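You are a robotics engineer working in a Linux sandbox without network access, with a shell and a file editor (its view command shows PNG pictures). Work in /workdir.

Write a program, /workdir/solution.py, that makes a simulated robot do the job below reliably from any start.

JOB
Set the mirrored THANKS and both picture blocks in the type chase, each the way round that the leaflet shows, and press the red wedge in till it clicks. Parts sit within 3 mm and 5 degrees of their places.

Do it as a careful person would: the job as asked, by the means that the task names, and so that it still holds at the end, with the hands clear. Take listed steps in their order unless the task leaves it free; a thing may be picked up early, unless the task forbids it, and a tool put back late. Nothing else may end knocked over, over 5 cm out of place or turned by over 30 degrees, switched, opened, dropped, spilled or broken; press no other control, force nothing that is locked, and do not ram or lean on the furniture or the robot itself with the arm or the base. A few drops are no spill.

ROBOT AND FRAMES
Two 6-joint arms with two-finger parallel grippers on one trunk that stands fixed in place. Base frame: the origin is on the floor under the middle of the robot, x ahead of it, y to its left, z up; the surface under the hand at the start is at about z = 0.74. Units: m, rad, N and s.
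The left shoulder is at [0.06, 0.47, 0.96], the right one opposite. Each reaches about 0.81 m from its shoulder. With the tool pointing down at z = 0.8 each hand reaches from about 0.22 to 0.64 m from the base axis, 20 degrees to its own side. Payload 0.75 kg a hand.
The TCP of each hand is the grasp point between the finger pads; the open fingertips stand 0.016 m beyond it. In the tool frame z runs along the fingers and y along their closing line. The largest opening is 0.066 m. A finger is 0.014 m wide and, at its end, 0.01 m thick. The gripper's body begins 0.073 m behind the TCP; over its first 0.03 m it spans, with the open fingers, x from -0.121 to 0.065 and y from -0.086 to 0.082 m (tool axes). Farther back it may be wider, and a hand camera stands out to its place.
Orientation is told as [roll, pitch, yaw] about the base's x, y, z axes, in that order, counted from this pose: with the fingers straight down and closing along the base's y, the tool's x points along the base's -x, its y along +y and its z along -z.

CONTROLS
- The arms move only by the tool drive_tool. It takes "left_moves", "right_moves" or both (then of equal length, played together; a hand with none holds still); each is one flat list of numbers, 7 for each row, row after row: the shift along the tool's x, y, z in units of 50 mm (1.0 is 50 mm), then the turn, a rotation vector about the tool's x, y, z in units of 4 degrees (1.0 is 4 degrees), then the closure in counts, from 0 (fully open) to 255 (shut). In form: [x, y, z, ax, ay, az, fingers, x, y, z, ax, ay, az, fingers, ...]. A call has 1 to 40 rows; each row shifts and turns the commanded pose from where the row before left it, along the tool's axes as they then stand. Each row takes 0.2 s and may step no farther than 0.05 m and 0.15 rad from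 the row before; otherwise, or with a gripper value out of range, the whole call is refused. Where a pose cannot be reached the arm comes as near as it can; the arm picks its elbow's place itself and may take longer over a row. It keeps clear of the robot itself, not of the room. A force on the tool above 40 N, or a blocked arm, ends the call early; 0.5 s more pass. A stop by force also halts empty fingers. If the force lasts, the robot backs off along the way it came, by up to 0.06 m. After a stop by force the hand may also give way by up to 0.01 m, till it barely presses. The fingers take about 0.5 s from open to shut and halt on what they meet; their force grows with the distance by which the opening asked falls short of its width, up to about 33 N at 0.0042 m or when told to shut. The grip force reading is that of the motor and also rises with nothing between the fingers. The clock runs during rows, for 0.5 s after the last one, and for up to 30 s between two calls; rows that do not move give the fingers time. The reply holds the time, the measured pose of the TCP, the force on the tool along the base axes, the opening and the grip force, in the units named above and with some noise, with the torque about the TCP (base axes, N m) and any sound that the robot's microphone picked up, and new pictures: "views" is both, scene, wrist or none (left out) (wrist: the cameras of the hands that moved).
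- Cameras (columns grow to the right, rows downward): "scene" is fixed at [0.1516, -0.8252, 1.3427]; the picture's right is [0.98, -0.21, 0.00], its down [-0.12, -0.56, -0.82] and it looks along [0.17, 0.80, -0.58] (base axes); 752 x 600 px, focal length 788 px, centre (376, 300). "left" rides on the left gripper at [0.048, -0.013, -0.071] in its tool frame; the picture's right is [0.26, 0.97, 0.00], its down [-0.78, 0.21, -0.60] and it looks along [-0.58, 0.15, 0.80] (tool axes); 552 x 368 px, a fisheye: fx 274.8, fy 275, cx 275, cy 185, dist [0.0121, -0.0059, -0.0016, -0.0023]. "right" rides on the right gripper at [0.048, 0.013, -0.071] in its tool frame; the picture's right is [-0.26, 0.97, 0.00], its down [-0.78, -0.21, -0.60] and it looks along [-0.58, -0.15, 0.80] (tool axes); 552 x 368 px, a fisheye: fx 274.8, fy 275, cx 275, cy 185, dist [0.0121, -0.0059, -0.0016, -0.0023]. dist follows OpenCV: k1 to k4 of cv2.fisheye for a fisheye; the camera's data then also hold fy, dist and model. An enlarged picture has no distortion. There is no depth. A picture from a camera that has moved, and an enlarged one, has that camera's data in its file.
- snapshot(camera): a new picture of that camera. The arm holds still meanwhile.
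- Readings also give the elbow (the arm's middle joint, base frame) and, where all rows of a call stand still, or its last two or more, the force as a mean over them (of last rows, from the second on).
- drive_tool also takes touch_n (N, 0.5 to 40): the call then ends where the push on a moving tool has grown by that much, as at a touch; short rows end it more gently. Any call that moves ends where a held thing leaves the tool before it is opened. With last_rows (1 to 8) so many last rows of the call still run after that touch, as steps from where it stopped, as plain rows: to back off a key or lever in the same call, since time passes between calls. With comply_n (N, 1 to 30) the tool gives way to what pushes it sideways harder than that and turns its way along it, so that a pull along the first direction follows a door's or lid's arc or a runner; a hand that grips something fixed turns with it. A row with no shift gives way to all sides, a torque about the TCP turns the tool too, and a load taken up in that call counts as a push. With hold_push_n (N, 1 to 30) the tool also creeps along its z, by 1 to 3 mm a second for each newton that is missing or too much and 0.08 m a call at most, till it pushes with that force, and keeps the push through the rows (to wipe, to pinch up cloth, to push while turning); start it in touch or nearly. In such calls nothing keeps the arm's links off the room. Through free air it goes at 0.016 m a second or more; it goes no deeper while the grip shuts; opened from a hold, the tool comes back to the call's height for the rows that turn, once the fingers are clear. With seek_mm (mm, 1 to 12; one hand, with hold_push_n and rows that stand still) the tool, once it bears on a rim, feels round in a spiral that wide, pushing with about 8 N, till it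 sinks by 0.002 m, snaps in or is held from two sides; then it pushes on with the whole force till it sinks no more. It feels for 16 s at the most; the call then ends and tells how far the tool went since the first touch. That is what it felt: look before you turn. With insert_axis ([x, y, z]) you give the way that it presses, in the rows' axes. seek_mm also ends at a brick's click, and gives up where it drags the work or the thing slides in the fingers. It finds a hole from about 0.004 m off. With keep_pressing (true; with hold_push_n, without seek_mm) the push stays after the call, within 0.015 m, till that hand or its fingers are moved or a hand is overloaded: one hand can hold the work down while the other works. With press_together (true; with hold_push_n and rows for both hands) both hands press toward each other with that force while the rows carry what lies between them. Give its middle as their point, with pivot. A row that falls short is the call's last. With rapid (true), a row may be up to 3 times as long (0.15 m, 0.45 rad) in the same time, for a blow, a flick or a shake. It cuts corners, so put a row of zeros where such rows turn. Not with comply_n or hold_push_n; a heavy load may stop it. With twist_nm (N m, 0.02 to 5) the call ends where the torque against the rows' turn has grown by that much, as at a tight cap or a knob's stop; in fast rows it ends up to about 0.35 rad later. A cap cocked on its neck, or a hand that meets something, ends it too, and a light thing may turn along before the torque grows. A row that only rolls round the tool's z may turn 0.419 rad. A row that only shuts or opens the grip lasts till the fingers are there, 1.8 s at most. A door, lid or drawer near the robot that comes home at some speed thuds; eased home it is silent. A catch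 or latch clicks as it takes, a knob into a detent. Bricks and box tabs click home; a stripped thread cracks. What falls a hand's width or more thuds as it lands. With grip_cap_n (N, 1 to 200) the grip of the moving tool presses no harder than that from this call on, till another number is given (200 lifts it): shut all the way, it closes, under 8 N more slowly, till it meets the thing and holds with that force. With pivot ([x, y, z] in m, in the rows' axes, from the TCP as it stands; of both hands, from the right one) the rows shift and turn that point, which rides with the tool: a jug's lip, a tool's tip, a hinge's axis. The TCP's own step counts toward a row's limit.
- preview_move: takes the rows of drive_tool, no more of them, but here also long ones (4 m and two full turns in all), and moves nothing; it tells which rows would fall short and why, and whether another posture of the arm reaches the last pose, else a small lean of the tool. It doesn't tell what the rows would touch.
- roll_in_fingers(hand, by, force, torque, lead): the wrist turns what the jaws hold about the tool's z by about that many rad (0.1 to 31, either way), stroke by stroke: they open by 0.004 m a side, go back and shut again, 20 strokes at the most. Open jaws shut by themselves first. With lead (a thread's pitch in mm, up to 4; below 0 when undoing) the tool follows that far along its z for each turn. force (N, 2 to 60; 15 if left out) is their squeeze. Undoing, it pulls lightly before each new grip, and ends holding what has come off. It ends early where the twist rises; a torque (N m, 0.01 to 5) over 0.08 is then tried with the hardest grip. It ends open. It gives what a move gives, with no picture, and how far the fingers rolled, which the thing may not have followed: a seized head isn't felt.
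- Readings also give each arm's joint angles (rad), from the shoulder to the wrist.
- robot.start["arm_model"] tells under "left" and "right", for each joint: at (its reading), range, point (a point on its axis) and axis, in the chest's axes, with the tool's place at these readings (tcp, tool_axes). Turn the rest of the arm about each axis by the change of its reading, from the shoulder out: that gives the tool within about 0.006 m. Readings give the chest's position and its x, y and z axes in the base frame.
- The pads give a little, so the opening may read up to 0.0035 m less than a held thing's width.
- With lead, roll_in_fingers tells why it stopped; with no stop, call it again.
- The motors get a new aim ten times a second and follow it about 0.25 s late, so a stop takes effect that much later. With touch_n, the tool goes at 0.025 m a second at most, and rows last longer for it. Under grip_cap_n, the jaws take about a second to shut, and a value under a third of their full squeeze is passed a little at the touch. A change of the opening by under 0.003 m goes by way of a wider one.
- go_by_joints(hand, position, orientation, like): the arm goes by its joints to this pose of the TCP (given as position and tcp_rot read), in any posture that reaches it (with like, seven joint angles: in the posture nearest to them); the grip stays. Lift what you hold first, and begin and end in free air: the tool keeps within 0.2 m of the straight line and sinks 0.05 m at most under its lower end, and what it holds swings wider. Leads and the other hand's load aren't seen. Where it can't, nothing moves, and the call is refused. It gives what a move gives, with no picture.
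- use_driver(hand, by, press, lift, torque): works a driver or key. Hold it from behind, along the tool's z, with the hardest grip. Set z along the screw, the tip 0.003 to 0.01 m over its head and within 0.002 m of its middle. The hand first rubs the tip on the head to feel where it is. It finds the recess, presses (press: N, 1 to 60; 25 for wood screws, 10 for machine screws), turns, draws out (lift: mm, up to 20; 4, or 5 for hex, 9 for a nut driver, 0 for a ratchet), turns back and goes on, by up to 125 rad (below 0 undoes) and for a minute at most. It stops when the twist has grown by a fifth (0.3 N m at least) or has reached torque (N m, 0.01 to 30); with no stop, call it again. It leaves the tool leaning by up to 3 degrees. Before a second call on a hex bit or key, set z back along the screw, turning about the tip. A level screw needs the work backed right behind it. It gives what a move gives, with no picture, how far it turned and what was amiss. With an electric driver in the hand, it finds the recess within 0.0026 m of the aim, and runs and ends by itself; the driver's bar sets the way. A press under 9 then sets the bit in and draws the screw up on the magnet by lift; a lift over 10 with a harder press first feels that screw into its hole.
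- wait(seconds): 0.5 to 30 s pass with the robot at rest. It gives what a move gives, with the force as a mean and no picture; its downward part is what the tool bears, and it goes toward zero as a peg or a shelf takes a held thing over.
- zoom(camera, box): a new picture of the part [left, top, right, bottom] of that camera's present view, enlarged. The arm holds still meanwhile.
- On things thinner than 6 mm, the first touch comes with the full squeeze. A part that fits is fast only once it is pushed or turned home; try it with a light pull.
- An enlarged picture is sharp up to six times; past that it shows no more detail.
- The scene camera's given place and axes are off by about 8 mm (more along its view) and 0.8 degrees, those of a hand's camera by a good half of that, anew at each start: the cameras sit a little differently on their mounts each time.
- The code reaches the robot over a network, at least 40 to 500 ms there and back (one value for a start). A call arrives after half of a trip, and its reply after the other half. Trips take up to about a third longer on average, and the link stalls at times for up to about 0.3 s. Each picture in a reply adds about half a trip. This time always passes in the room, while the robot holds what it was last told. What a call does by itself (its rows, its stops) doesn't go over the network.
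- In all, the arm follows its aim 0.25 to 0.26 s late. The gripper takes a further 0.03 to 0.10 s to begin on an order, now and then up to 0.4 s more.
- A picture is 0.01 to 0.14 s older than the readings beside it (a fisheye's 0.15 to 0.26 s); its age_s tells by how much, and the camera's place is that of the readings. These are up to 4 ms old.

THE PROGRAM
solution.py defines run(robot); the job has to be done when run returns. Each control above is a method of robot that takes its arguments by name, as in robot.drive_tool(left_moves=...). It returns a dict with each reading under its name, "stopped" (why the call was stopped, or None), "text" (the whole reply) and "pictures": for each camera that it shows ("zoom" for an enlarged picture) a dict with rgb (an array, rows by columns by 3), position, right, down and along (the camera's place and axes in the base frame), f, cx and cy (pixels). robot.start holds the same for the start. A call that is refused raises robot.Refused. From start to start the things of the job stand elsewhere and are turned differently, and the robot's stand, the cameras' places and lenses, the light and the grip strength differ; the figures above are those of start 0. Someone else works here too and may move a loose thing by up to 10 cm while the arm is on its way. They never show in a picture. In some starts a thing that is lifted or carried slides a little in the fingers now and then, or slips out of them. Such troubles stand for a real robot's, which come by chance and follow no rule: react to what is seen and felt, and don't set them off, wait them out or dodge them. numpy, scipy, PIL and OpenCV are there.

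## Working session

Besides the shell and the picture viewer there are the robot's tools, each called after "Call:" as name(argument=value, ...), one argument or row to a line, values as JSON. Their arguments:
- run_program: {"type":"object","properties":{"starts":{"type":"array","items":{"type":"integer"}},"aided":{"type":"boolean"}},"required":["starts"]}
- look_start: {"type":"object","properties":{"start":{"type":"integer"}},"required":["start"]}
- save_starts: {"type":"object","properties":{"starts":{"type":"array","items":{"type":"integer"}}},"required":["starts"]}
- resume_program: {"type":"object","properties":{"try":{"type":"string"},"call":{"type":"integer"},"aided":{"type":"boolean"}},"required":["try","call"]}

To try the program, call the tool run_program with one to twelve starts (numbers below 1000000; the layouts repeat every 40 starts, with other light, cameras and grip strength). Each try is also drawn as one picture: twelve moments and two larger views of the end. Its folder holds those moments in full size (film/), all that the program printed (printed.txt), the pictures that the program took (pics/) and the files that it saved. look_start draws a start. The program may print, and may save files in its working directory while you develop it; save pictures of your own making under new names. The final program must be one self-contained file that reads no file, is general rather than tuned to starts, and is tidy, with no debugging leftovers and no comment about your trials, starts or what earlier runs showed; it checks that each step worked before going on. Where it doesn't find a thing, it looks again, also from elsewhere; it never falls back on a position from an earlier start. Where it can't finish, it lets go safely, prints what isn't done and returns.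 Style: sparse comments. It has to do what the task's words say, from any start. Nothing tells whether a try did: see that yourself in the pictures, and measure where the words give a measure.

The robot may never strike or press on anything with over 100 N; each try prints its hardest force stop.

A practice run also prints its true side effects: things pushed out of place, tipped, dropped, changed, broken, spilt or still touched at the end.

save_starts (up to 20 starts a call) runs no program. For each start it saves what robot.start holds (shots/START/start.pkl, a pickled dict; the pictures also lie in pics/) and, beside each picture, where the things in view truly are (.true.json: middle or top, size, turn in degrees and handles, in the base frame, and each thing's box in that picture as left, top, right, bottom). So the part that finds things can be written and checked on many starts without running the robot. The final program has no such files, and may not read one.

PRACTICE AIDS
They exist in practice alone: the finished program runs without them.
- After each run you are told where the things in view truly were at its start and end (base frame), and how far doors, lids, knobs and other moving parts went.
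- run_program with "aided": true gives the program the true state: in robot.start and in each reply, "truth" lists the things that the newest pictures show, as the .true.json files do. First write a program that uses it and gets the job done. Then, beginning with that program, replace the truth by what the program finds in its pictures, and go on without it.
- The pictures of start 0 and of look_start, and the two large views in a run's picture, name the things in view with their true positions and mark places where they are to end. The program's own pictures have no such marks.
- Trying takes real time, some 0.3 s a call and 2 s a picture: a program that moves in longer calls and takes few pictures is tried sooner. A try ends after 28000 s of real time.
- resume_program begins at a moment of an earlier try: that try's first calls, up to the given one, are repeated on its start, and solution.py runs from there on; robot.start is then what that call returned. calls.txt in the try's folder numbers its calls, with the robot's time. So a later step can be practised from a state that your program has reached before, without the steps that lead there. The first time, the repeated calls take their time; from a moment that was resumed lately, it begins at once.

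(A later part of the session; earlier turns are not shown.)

```bash
cd /workdir && ls dev dev/src runs | head -100 && wc -l dev/src/* && cat dev/build.sh && cat dev/src/a_geometry.py
```

```text
dev:
build.sh
c1.py
c10.py
c2.py
c3.py
c4.py
c5.py
c6.py
c7.py
c8.py
c9.py
cal1.pkl
cal1.py
cal2.py
common.py
ed.py
geo1.py
geo2.py
glyph1.py
glyph2.py
hand1.py
harness.py
lag.py
lag2.py
lay.py
lay2.py
lib.py
log.py
polys.pkl
pose0.pkl
poses.pkl
rect.pkl
resume.sh
show1.py
show2.py
show3.py
show4.py
show5.py
src
src_old1
src_old2
src_old3
sum.py
survey.py
sv.py
t1.py
t10.py
t11.py
t12.py
t13.py
t14.py
t15.py
t16.py
t17.py
t18.py
t2.pkl
t2.py
t3.py
t4.py
t5.py
t6.py
t7.py
t8.py
t9.py
tries.py
trk.py
x1.py
x2.py
x3.py
x4.py

dev/src:
a_geometry.py
b_vision.py
c_arm.py
d_room.py
e_looking.py
f_planning.py
g_job.py

runs:
002_start1
004_start1
005_start0
006_start0
007_start0
008_start0
009_start0
010_start0
010_start11
010_start21
010_start40
011_start0
012_start0
013_start0
014_start33
015_start1
015_start12
015_start34
  228 dev/src/a_geometry.py
  207 dev/src/b_vision.py
  217 dev/src/c_arm.py
  118 dev/src/d_room.py
  191 dev/src/e_looking.py
  156 dev/src/f_planning.py
  363 dev/src/g_job.py
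 1480 total
#!/bin/bash
# usage: build.sh [extra files appended]
cd /workdir; cat dev/src/*.py "$@" > solution.py; python -m py_compile solution.py && wc -l solution.py
"""Sets the mirrored THANKS, the two picture blocks and the red wedge in the type chase.

Lengths are in mm, angles in rad, poses are 4 x 4 matrices. The frame of a part or of the
chase has its origin in the middle of the underside; a part is the right way round when its
axes are those of the chase.
"""
import itertools
import re
from collections import Counter, namedtuple

import cv2
import numpy as np
from numpy.linalg import inv, norm
from scipy.ndimage import distance_transform_edt, gaussian_filter, map_coordinates
from scipy.optimize import least_squares
from scipy.signal import fftconvolve
from scipy.spatial import ConvexHull
from scipy.spatial.transform import Rotation

DEG = np.pi / 180
TABLE_Z = 740.0
TIP = 16.0
CHASE_SIZE = (175.0, 115.9, 15.0)
FLOOR_Z = 6.0
POCKETS = {'row': (-71.4, 71.45, -41.5, -10.35), 'fern': (-71.4, 9.48, 10.4, 43.6),
           'daisy': (20.27, 71.45, 10.4, 43.6)}
LETTERS = 'SKNAHT'
WOOD_Z, GLYPH_Z = 20.3, 23.0
SIZES = {'S': (20.5, 30, WOOD_Z), 'K': (22.5, 30, WOOD_Z), 'N': (21.8, 30, WOOD_Z),
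         'A': (24.0, 30, WOOD_Z), 'H': (21.2, 30, WOOD_Z), 'T': (19.8, 30, WOOD_Z),
         'fern': (80.0, 32, WOOD_Z), 'daisy': (50.0, 32, WOOD_Z), 'wedge': (12.0, 30, 20.7)}
WEDGE_FOOT, WEDGE_KNEE = 5.0, 7.4

# Outlines of the raised faces, x,y in 0.1 mm; a semicolon begins a hole.
GLYPHS = {
    'S': '-20,125 -39,119 -64,103 -75,86 -82,69 -82,49 -29,49 -21,68 -9,76 5,76 20,70 25,60 22,47 '
         '13,41 -52,22 -74,3 -85,-23 -88,-49 -84,-70 -76,-91 -51,-116 -12,-126 38,-121 68,-104 '
         '85,-74 88,-39 33,-39 30,-59 22,-66 11,-70 -16,-67 -25,-62 -28,-53 -21,-42 -3,-34 '
         '38,-24 57,-14 75,4 86,38 84,72 67,103 36,122 13,125',
    'K': '-95,125 -33,21 -97,-125 -30,-125 9,-35 40,-68 40,-125 97,-125 97,125 40,125 40,23 -24,125',
    'N': '-94,125 -94,-125 -40,-125 39,-3 39,-125 94,-125 94,125 40,125 -39,3 -39,125',
    'A': '36,125 -36,125 -105,-125 -43,-125 -33,-90 34,-90 43,-125 105,-125; 1,52 21,-35 -20,-35',
    'H': '-91,125 -91,-125 -33,-125 -33,-30 33,-30 33,-125 91,-125 91,125 33,125 33,34 -33,34 -33,125',
    'T': '-84,125 -84,63 -27,63 -27,-125 27,-125 27,63 84,63 84,125',
    'fern': '-375,-36 -348,-83 -323,-108 -301,-100 -287,-62 -261,-109 -228,-145 -206,-107 -201,-76 '
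            '-164,-129 -147,-123 -133,-83 -106,-117 -91,-123 -67,-77 -34,-112 -8,-65 24,-100 52,-59 '
            '80,-80 102,-44 134,-70 160,-38 187,-51 208,-27 233,-37 253,-20 274,-26 294,-11 '
            '314,-19 376,5 329,27 311,22 296,38 271,30 253,49 227,38 207,63 179,47 161,75 140,66 '
            '129,49 107,89 80,78 68,111 57,122 35,107 17,81 3,123 -7,134 -28,117 -51,77 -64,112 '
            '-78,123 -101,108 -109,86 -118,120 -142,146 -182,81 -194,124 -214,142 -234,118 '
            '-257,70 -290,105 -308,98 -340,47 -345,2',
    'daisy': '219,28 186,42 199,66 197,82 178,84 142,71 140,109 126,130 105,116 84,133 64,102 '
             '43,108 35,98 35,72 43,46 -4,49 -39,31 -56,15 -45,2 -107,6 -60,36 -26,84 -16,109 '
             '-55,101 -90,83 -126,43 -140,12 -217,23 -220,14 -112,-9 16,-16 -6,-40 -16,-67 -1,-75 '
             '29,-73 23,-113 35,-134 64,-112 82,-122 97,-109 118,-123 138,-86 174,-100 181,-79 '
             '173,-52 210,-36 193,-7 214,13'}

TABLE, GREEN, STEEL, WOOD = (100, 132, 170), (62, 88, 76), (205, 200, 195), (215, 178, 122)
METAL, RED, BLACK = (92, 92, 88), (195, 62, 52), (42, 42, 43)


class Trouble(Exception):
    """A step went wrong, and the scene has to be looked at anew."""


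# ---------------------------------------------------------------- poses

def shift(x=0.0, y=0.0, z=0.0):
    steps = np.stack(np.broadcast_arrays(x, y, z), -1)
    pose = np.zeros(steps.shape[:-1] + (4, 4)) + np.eye(4)
    pose[..., :3, 3] = steps
    return pose


def turn(x=0.0, y=0.0, z=0.0):
    vectors = np.stack(np.broadcast_arrays(x, y, z), -1)
    pose = np.zeros(vectors.shape[:-1] + (4, 4)) + np.eye(4)
    pose[..., :3, :3] = Rotation.from_rotvec(vectors.reshape(-1, 3)).as_matrix().reshape(vectors.shape + (3,))
    return pose


def nudge(step):
    return shift(*step[:3]) @ turn(*step[3:])


def offset(pose):
    return np.r_[pose[:3, 3], Rotation.from_matrix(pose[:3, :3]).as_rotvec()]


def blend(first, second, share):
    return first @ nudge(offset(inv(first) @ second) * share)


def flat(x, y, yaw=0.0):
    return shift(x, y, TABLE_Z) @ turn(z=yaw)


def yaw_of(pose):
    return np.arctan2(pose[1, 0] - pose[0, 1], pose[0, 0] + pose[1, 1])


def levelled(pose):
    return flat(pose[0, 3], pose[1, 3], yaw_of(pose))


def apply(pose, points):
    if np.ndim(points) == 1:
        return apply(pose, [points])[..., 0, :]
    return np.asarray(points, float) @ np.swapaxes(pose[..., :3, :3], -1, -2) + pose[..., None, :3, 3]


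def unit(vectors):
    return vectors / (norm(vectors, axis=-1, keepdims=True) + 1e-12)


def box(x0, x1, y0, y1, z0, z1):
    return np.array(list(itertools.product((x0, x1), (y0, y1), (z0, z1))), float)


def grid(xs, ys, z):
    return np.stack(np.broadcast_arrays(xs[:, None], ys, z), -1)


UPRIGHT, DOWN = np.eye(4), turn(y=np.pi)


# ---------------------------------------------------------------- shapes

class Shape:
    """Coloured convex solids, perhaps with a raised glyph, and points along all their edges."""

    def __init__(self, solids, glyph=None, spacing=1.5, lowest=-np.inf):
        self.solids, self.glyph, edges = [], None, []
        for corners, colour in solids:
            hull = ConvexHull(corners)
            self.solids.append((np.unique(hull.equations.round(5), axis=0), np.array(colour, float)))
            for i, j in itertools.combinations(range(len(hull.simplices)), 2):
                shared = sorted(set(hull.simplices[i]) & set(hull.simplices[j]))
                if len(shared) == 2 and hull.equations[i, :3] @ hull.equations[j, :3] < 0.99:
                    edges.append(corners[shared])
        if glyph:
            rings = [np.array([p.split(',') for p in ring.split()], np.int32) for ring in glyph.split(';')]
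            self.glyph = np.zeros((400, 900), np.uint8)
            cv2.fillPoly(self.glyph, [ring + (450, 200) for ring in rings], 1)
            for ring, z in itertools.product(rings, (WOOD_Z, GLYPH_Z)):
                ring = np.c_[ring / 10, np.full(len(ring), z)]
                edges += list(zip(ring, np.roll(ring, 1, axis=0)))
        points, tangents = [], []
        for a, b in edges:
            count = max(1, int(norm(b - a) / spacing))
            points += [a + (b - a) * (k + 0.5) / count for k in range(count)]
            tangents += [unit(b - a)] * count
        keep = np.array(points)[:, 2] > lowest
        self.points, self.tangents = np.array(points)[keep], np.array(tangents)[keep]
        self.corners = np.concatenate([corners for corners, _ in solids])
        self.bounds = self.corners.min(0), self.corners.max(0) + (0, 0, bool(glyph) * (GLYPH_Z - WOOD_Z))

    def cast(self, eye, rays, up):
        """Distance and colour at which rays from the eye meet the shape."""
        depth, colours = np.full(len(rays), np.inf), np.zeros((len(rays), 3))
        for planes, colour in self.solids:
            slope = rays @ planes[:, :3].T + 1e-12
            reach = -(planes[:, :3] @ eye + planes[:, 3]) / slope
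            entries = np.where(slope < 0, reach, -np.inf)
            entry = entries.max(1)
            hit = (entry > 0) & (entry < depth) & (entry < np.where(slope > 0, reach, np.inf).min(1))
            light = np.where(planes[:, :3] @ up > 0.6, 1.0, 0.5)
            depth[hit], colours[hit] = entry[hit], light[entries[hit].argmax(1), None] * colour
        if self.glyph is not None:
            for z in np.linspace(GLYPH_Z, WOOD_Z + 0.02, 6):
                reach = (z - eye[2]) / (rays[:, 2] + 1e-12)
                cell = np.clip((eye[:2] + reach[:, None] * rays[:, :2]) * 10 + (450.5, 200.5), 0, (899, 399))
                hit = self.glyph[cell[:, 1].astype(int), cell[:, 0].astype(int)] > 0
                hit &= (reach > 0) & (reach < depth)
                depth[hit], colours[hit] = reach[hit], np.multiply(METAL, 1.0 if z == GLYPH_Z else 0.6)
        return depth, colours


def part_shape(name):
    x, y, z = np.multiply(SIZES[name], (0.5, 0.5, 1))
    if name == 'wedge':
        foot = box(-WEDGE_FOOT / 2, WEDGE_FOOT / 2, -y, y, 0, 0)[::2]
        return Shape([(np.r_[box(-x, x, -y, y, WEDGE_KNEE, z), foot], RED)], spacing=0.8)
    return Shape([(box(-x, x, -y, y, 0, z), WOOD)], GLYPHS[name])


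def chase_shape():
    x, y, z = np.multiply(CHASE_SIZE, (0.5, 0.5, 1))
    row, fern, daisy = POCKETS.values()
    bars = [(-x, x, -y, row[2]), (-x, x, row[3], fern[2]), (-x, x, fern[3], y),
            (-x, row[0], -y, y), (row[1], x, -y, y), (fern[1], daisy[0], row[3], y)]
    solids = [(box(*bar, 0 if k != 1 else 1, z), GREEN) for k, bar in enumerate(bars)]
    solids += [(box(*pocket, FLOOR_Z - 0.1, FLOOR_Z), STEEL) for pocket in POCKETS.values()]
    return Shape(solids, spacing=3.0)


def finger_corners(side, opening):
    """One finger's end in the tool's frame."""
    return np.array([(x, side * (opening / 2 + y), TIP - s) for s in (0, 75)
                     for x in (5 + 0.19 * s, -5 - 0.376 * s) for y in (0.106 * s, 1.7 + 0.457 * s)])


def middle_of(name, pose):
    return apply(pose, np.mean(SHAPES[name].bounds, axis=0))


def on_sides(name):
    """The part lying on each of its four sides, with its middle over the origin."""
    turns = turn(np.array([0, 0, 90, -90]) * DEG, np.array([90, -90, 0, 0]) * DEG)
    return list(shift(*-middle_of(name, turns)[:, :2].T, -apply(turns, SHAPES[name].corners)[..., 2].min(1)) @ turns)


def spun(name, pose, angle):
    """A pose turned about the vertical through the thing's middle."""
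    middle = shift(*middle_of(name, pose))
    return middle @ turn(z=angle) @ inv(middle) @ pose


def squared(name, pose):
    """The nearest pose in which the thing doesn't lean."""
    level = max(turn(z=yaw_of(pose)) @ [UPRIGHT, *on_sides(name)], key=lambda way: way[2, :3] @ pose[2, :3])
    return shift(*middle_of(name, pose) - middle_of(name, level)) @ level


SHAPES = {name: part_shape(name) for name in SIZES}
SHAPES['chase'] = chase_shape()
SHAPES['tips'] = Shape([(finger_corners(side, 66.1), BLACK) for side in (1, -1)], spacing=0.7, lowest=TIP - 22)
SHAPES.update({side: Shape([(finger_corners(side, 0), BLACK)], spacing=20) for side in (1, -1)})
```

```bash
cd /workdir && cat dev/src/c_arm.py dev/src/d_room.py
```

```text
# ---------------------------------------------------------------- one arm

LOWEST = np.array([-3.0, -1.75, 0.45, -3.0, 0.25, -2.98])
HIGHEST = np.array([3.0, 1.19, 2.9, 3.0, 2.15, 2.98])
DEAD_BAND = np.array([5.5, 12.0, 5.8, 1.6, 1.4, 4.2]) / 1000
COMPLIANCE, WEIGHT = 3.6e-6, 10.3
TIPS_ON_TCP = shift(x=2.5)
SHOULDER, ELBOW = np.array([60.0, 470.0, 960.0]), (59.55, 300.0)
FOREARM, HAND = 300.0, 199.7


def reading(reply, hand):
    pose = shift(*np.multiply(reply[hand + '_position'], 1000))
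    pose[:3, :3] = Rotation.from_euler('xyz', reply[hand + '_tcp_rot']).as_matrix()
    return pose @ DOWN


def told_camera(picture):
    pose = shift(*np.multiply(picture['position'], 1000))
    pose[:3, :3] = Rotation.from_matrix(np.transpose([picture[k] for k in ('right', 'down', 'along')])).as_matrix()
    return pose


def closure_for(opening):
    return float(np.clip(255 * (1 - opening / 66.1), 0, 255))


class Arm:
    """An arm with what has been learnt of its joints' offsets and of its camera's seat."""

    def __init__(self, robot, hand, sounds):
        self.robot, self.hand, self.sounds = robot, hand, sounds
        self.side = 1 if hand == 'right' else -1
        self.shoulder = SHOULDER * (1, -self.side, 1)
        self.lens = robot.start['pictures'][hand]
        self.told_mount = inv(reading(robot.start, hand)) @ told_camera(self.lens)
        self.mount = inv(TIPS_ON_TCP) @ self.told_mount
        self.errors, self.reading_bias = np.zeros(12), np.eye(4)
        self.aim, self.heading = None, np.zeros(6)
        self.closure, self.parked, self.adrift = 0.0, False, True
        self.load, self.held = None, None
        self.read(robot.start)

    def forward(self, q):
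        s, q = self.side, np.moveaxis(q, -1, 0)
        return (shift(*self.shoulder) @ turn(z=s * q[0]) @ turn(y=q[1]) @ shift(ELBOW[0], 0, ELBOW[1])
                @ turn(y=q[2]) @ shift(z=FOREARM) @ turn(z=s * q[3]) @ turn(y=q[4]) @ turn(z=s * q[5])
                @ shift(z=HAND))

    def inverse(self, pose):
        x, y, z = np.moveaxis(apply(pose, (0, 0, -HAND)) - self.shoulder, -1, 0)
        upper, crook, s = np.hypot(*ELBOW), np.arctan2(*ELBOW), self.side
        bend = np.arccos(np.clip((x * x + y * y + z * z - upper ** 2 - FOREARM ** 2) / (2 * upper * FOREARM), -1, 1))
        swing = np.arctan2(y, x)
        lift = np.arctan2(np.hypot(x, y), z) - np.arctan2(FOREARM * np.sin(bend), upper + FOREARM * np.cos(bend))
        rest = turn(y=-lift - bend) @ turn(z=-swing) @ pose
        return np.stack([s * swing, lift - crook, bend + crook, s * np.arctan2(rest[..., 1, 2], rest[..., 0, 2]),
                         np.arccos(np.clip(rest[..., 2, 2], -1, 1)),
                         s * np.arctan2(rest[..., 2, 1], -rest[..., 2, 0])], -1)

    def tool_at(self, q):
        return shift(*self.errors[9:]) @ self.forward(q + self.errors[:6]) @ TIPS_ON_TCP

    def camera_at(self, q):
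        return self.tool_at(q) @ shift(z=TIP) @ turn(*self.errors[6:9]) @ shift(z=-TIP) @ self.mount

    def joints_for(self, tool):
        return self.inverse(shift(*-self.errors[9:]) @ tool @ inv(TIPS_ON_TCP)) - self.errors[:6]

    def margin(self, q):
        """How far the nearest joint is from the end of its useful range."""
        return np.minimum(q - LOWEST, HIGHEST - q).min(-1)

    def jacobian(self, q, point=(0, 0, 0)):
        places = apply(self.tool_at(q + 1e-5 * np.eye(7, 6)), point)
        return (places[:6] - places[6]).T / 1e-5

    @property
    def tool(self):
        return self.tool_at(self.q)

    @property
    def part(self):
        return self.tool @ self.held

    @property
    def fingers(self):
        return {side: self.tool @ shift(y=side * self.opening / 2) for side in (1, -1)}

    def read(self, reply):
        self.q = self.inverse(reading(reply, self.hand) @ self.reading_bias)
        self.opening = reply[self.hand + '_grip_width'] * 1000
        self.force = np.array(reply[self.hand + '_force'])
        self.reply = reply

    def call(self, control, **arguments):
        try:
            reply = getattr(self.robot, control)(**arguments)
        except self.robot.Refused as refusal:
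            self.adrift = True
            raise Trouble(f'{control} was refused: {refusal}')
        self.sounds += re.findall('snap|click|pop', str(reply.get('heard')))
        return reply

    def play(self, aims, closure=None, rest=1, **options):
        """Sends the commanded pose through these joint angles."""
        self.closure = self.closure if closure is None else closure
        rows, last, ahead = [], self.aim, list(aims)[::-1]
        while ahead:
            step = offset(inv(self.forward(last)) @ self.forward(ahead[-1]))
            if norm(step[:3]) > 40 or max(norm(step[3:]), *abs(ahead[-1] - last)) > 0.14:
                ahead.append((last + ahead[-1]) / 2)
            else:
                last = ahead.pop()
                rows.append(([*step[:3] / 50, *step[3:] / (4 * DEG), self.closure], last))
        rows += [([0] * 6 + [self.closure], last)] * rest
        for first in range(0, len(rows), 40):
            batch = rows[first:first + 40]
            moves = [float(value) for row, _ in batch for value in row]
            self.read(self.call('drive_tool', **{self.hand + '_moves': moves}, **options))
            self.aim = batch[-1][1]
            if self.reply['stopped'] or 'out of reach' in self.reply['text']:
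                self.aim, self.adrift = self.q + COMPLIANCE * WEIGHT * self.jacobian(self.q)[2], True
                return False
        return True

    def follow(self, path, push=0.0, **options):
        """Takes the joints along a path, allowing for their sag and friction, with a downward push in N."""
        aims, last = [], self.q
        for q in path:
            self.heading = np.clip(self.heading + (q - last) / 5e-4, -1, 1)
            aims.append(q + COMPLIANCE * (WEIGHT - push) * self.jacobian(q)[2] + self.heading * DEAD_BAND)
            last = q
        return self.play(aims, **options)

    def relax(self):
        """Takes the strain off the joints, so that the hand doesn't spring aside when it lets go."""
        self.heading = np.zeros(6)
        self.follow([self.q], push=1.0)

    def line(self, goal, step=4.0):
        tool = self.tool
        count = int(norm(goal[:3, 3] - tool[:3, 3]) / step) + 1
        return self.joints_for(np.array([blend(tool, goal, (k + 1) / count) for k in range(count)]))

    def glide(self, start, end):
        """Joint angles that take the hand straight from one posture to another."""
        first, last = self.forward(start), self.forward(end)
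        count = int(max(norm(last[:3, 3] - first[:3, 3]) / 25, abs(end - start).max() / 0.1)) + 1
        shares = np.linspace(0, 1, count + 1)[1:]
        poses = first + shares[:, None, None] * (last - first)
        poses[:, :3, 2] = unit(poses[:, :3, 2])
        path = self.inverse(poses)
        path[:, 5] = start[5] + shares * (end[5] - start[5])
        return path

    def take_over(self):
        """A short move by the joints, after which the commanded pose is known."""
        pose = shift(z=15) @ reading(self.reply, self.hand)
        self.read(self.call(
            'go_by_joints', hand=self.hand, position=(pose[:3, 3] / 1000).tolist(), like=self.reply[self.hand + '_joint angles'],
            orientation=Rotation.from_matrix((pose @ DOWN)[:3, :3]).as_euler('xyz').tolist()))
        self.aim, self.adrift = self.inverse(pose), bool(self.reply['stopped'])

    def open_to(self, opening, **options):
        return self.play([], closure=closure_for(opening), rest=3, **options)

    def zoom_on(self, point, half):
        """An enlarged picture that reaches this far to each side of a point."""
        return self.zoom(point + box(-half, half, -half, half, 0, 0) @ self.camera_at(self.q)[:3, :3].T)

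    def zoom(self, points):
        """An enlarged picture that covers these points as far as the camera sees them."""
        local = apply(inv(self.camera_at(self.q)), points)
        angle = np.arctan2(norm(local[:, :2], axis=1), local[:, 2])
        radius = angle * np.polyval([*self.lens['dist'][::-1], 1], angle ** 2) * self.lens['f']
        pixels = unit(local[:, :2]) * radius[:, None] + (self.lens['cx'], self.lens['cy'])
        size = np.array(self.lens['rgb'].shape[1::-1])
        low, high = np.clip(pixels.min(0), 0, size), np.clip(pixels.max(0), 0, size)
        extent = np.clip(0.92 * (high - low), 92, size)
        low = np.clip((low + high - extent) / 2, 0, size - extent)
        picture = self.call('zoom', camera=self.hand, box=[int(v) for v in (*low, *(low + extent))])['pictures']['zoom']
        pose = told_camera(picture) @ inv(self.told_mount)
        self.reading_bias = blend(self.reading_bias, inv(reading(self.reply, self.hand)) @ pose, 0.1)
        self.q = self.inverse(pose)
        return View(picture, self.camera_at(self.q), self, self.q)

    def fingertips(self):
        """Where the open fingers show, against where the camera's seat has them."""
        view = self.zoom(apply(self.tool, box(-12, 14, -45, 45, 5, TIP + 4)))
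        view.camera = self.mount
        ray = unit((0, 0, TIP) - view.eye)
        return max((view.fit('tips', shift(*ray * depth), (8, 8, 8, 0.01, 0.01, 0.01), reach=10, anchor=np.eye(4))
                    for depth in range(-18, 19, 3)), key=lambda fit: fit.score)


def calibrate(sightings, chase):
    """Fits the arms' errors, and the chase's pose, to (arm, joints, chase as its camera saw it)."""
    arms = list(dict.fromkeys(arm for arm, _, _ in sightings))
    doubt = np.array([0.01, 0.01, 0.015, 0.04, 0.04, 0.05, 0.008, 0.008, 0.008, 3, 3, 3])

    def misses(values):
        pose, found = flat(*values[:3]), []
        for arm, errors in zip(arms, values[4:].reshape(-1, 12)):
            arm.errors = errors + np.r_[np.zeros(11), values[3]]
            found.append(errors / doubt)
        for arm, q, seen in sightings:
            miss = offset(inv(pose) @ arm.camera_at(q) @ seen) / (0.6, 0.6, 0.8, 0.003, 0.003, 0.002)
            found.append(miss / (1 + miss @ miss / 25) ** 0.4)
        return np.concatenate(found + [values[3:4] / 20])

    start = np.r_[chase[:2, 3], yaw_of(chase), 0, np.zeros(12 * len(arms))]
    values = least_squares(misses, start, x_scale=np.r_[10, 10, 0.03, 5, np.tile(doubt, len(arms))]).x
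    misses(values)
    return flat(*values[:3])


# ---------------------------------------------------------------- the room

CELL, TALLEST, LEAFLET_LEAN = 5.0, 270.0, 22 * DEG
STAND_FRONT, STAND_HEIGHT = 175.0, 95.0
CELLS = grid(np.arange(100, 900, CELL), np.arange(-750, 750, CELL), TABLE_Z)
# Balls (x, y, z, radius) in the tool's frame that cover the fingers, then the hand and its cameras.
FINGER_BALLS = np.array([(0, 24, 8, 8), (0, -24, 8, 8), (-3, 32, -20, 17), (-3, -32, -20, 17)], float)
HAND_BALLS = np.array([(x, side * y, z, radius) for side in (1, -1) for x, y, z, radius in (
    (-5, 42, -54, 22), (-12, 72, -84, 15), (12, 72, -84, 15), (0, 38, -88, 28), (52, 13, -76, 15),
    (-96, 8, -112, 28))] + [(-55, 0, -122, 18), (0, 0, -120, 40), (0, 0, -165, 42), (0, 0, -200, 50)], float)


def look_up(table, points):
    places = np.moveaxis((points - CELLS[0, 0]) / CELL, -1, 0)[:table.ndim]
    return map_coordinates(table, places.reshape(table.ndim, -1), order=1, mode='nearest').reshape(places.shape[1:])


def distance_to(things, points):
    """How far points are from the nearest of these things, each taken as a box; below 0 inside."""
    least = np.full(points.shape[:-1], 500.0)
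    for name, pose in things.items():
        low, high = SHAPES[name].bounds
        beyond = abs(apply(inv(pose), points) - (low + high) / 2) - (high - low) / 2
        least = np.minimum(least, norm(np.maximum(beyond, 0), axis=-1) + np.minimum(beyond.max(-1), 0))
    return least


def footprint(name, poses):
    """Points all over the ground that an upright thing covers, at half the chase's height."""
    low, high = SHAPES[name].bounds
    xs, ys = (np.linspace(a, b, int((b - a) / 7) + 2) for a, b in zip(low[:2], high[:2]))
    return apply(poses, grid(xs, ys, CHASE_SIZE[2] / 2).reshape(-1, 3))


def gap(name, poses, things):
    return distance_to(things, footprint(name, poses)).min(-1)


def opened(mask, radius):
    """The part of a mask that discs of this radius can fill."""
    return mask & (distance_transform_edt(distance_transform_edt(mask) <= radius) <= radius + 0.5)


def spots(views, known):
    """Middle and radius of each small unknown thing on the table, also where it is close to a large one."""
    layout = shift(*CELLS[0, 0]) @ shift(z=14), CELL / 2, np.multiply(CELLS.shape[:2], 2)
    free = np.sum([view.warp(view.blue() | view.silhouettes(known, 3), *layout) for view in views], axis=0)
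    seen = np.sum([view.warp(np.ones(view.rgb.shape[:2], np.uint8), *layout) for view in views], axis=0)
    other = free <= 0.35 * seen
    count, labels = cv2.connectedComponents(opened(other & ~opened(other, 12), 1.5).astype(np.uint8))
    for label in range(1, count):
        points = np.argwhere((labels == label) & (seen > 0)) * CELL / 2 + CELLS[0, 0, :2]
        if len(points) > 30:
            centre, radius = cv2.minEnclosingCircle(points.astype(np.float32))
            if radius < 80 and abs(centre[1]) < 560:
                yield np.array(centre), radius


def leaflet_feet(table):
    """Middle, normal and length of the long straight edges at which the leaning leaflets end the free table."""
    ends = CELLS[:-8][table[:-8] & ~np.any([table[k:len(table) - 8 + k] for k in range(1, 9)], axis=0)][:, :2]
    ends = ends[np.argsort(ends[:, 1])]
    ends = ends[ends[:, 0] < ends[:, 0].max() - 60]
    while len(ends):
        runs = []
        for angle in np.arange(-30, 30) * DEG:
            outward = np.array([np.cos(angle), np.sin(angle)])
            for level in np.unique((ends @ outward / 3).round()) * 3:
                near = np.flatnonzero(abs(ends @ outward - level) < 6)
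                run = max(np.split(near, np.flatnonzero(np.diff(ends[near, 1]) > 45) + 1), key=len)
                runs.append((len(run) - np.std(ends[run] @ outward), run, outward))
        _, run, outward = max(runs, key=lambda entry: entry[0])
        if len(run) * CELL < 200:
            return
        middle = (ends[run[0]] + ends[run[-1]]) / 2
        yield middle + outward * np.mean((ends[run] - middle) @ outward), outward, 2 * norm(ends[run[0]] - middle)
        ends = np.delete(ends, run, axis=0)


class Room:
    """Where the table is free, and how high whatever else stands on it may be."""

    def __init__(self):
        self.set(np.full(CELLS.shape[:2], TALLEST), np.zeros(CELLS.shape[:2], bool))

    def set(self, heights, table):
        self.heights, self.inland = heights, distance_transform_edt(table) * CELL
        taken = heights[..., None] > np.arange(0, TALLEST + 130, CELL)
        self.space = distance_transform_edt(~taken) * CELL - CELL / 2

    def carve(self, views, things):
        """Space is free wherever a camera saw the table, or a thing of the job, through it."""
        heights = np.full(CELLS.shape[:2], TALLEST)
        for view in views:
            free = view.blue() | view.silhouettes(things, 6)
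            for z in np.arange(0, TALLEST, 10):
                seen = view.warp(free, shift(*CELLS[0, 0]) @ shift(z=z), CELL, heights.shape) > 0
                heights[seen] = np.minimum(heights[seen], z)
        table = heights == 0
        hull = cv2.convexHull(np.argwhere(table)[:, ::-1].astype(np.int32))
        depth = cv2.fillConvexPoly(np.zeros(table.shape, np.uint8), hull, 1).cumsum(0)
        heights[(depth <= 3) & (depth[-1] > 20)] = 0
        heights[CELLS[..., 0] < STAND_FRONT] = STAND_HEIGHT
        heights[norm(abs(CELLS[..., :2]) - SHOULDER[:2], axis=-1) < 90] = TALLEST
        for foot, outward, span in leaflet_feet(table):
            behind = (CELLS[..., :2] - foot) @ outward
            within = (behind > 0) & (abs((CELLS[..., :2] - foot) @ (-outward[1], outward[0])) < span / 2 + CELL)
            heights[within] = np.minimum(behind[within] / np.tan(LEAFLET_LEAN), TALLEST)
        self.set(heights, table)

    def clearance(self, tools):
        """The least distance from the hand to anything that isn't part of the job."""
        balls = np.r_[FINGER_BALLS, HAND_BALLS]
        centres = apply(tools, balls[:, :3])
        above = (centres[..., 2] - balls[:, 3] - TABLE_Z - GLYPH_Z)[..., len(FINGER_BALLS):]
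        return np.minimum((look_up(self.space, centres) - balls[:, 3]).min(-1), above.min(-1))
```

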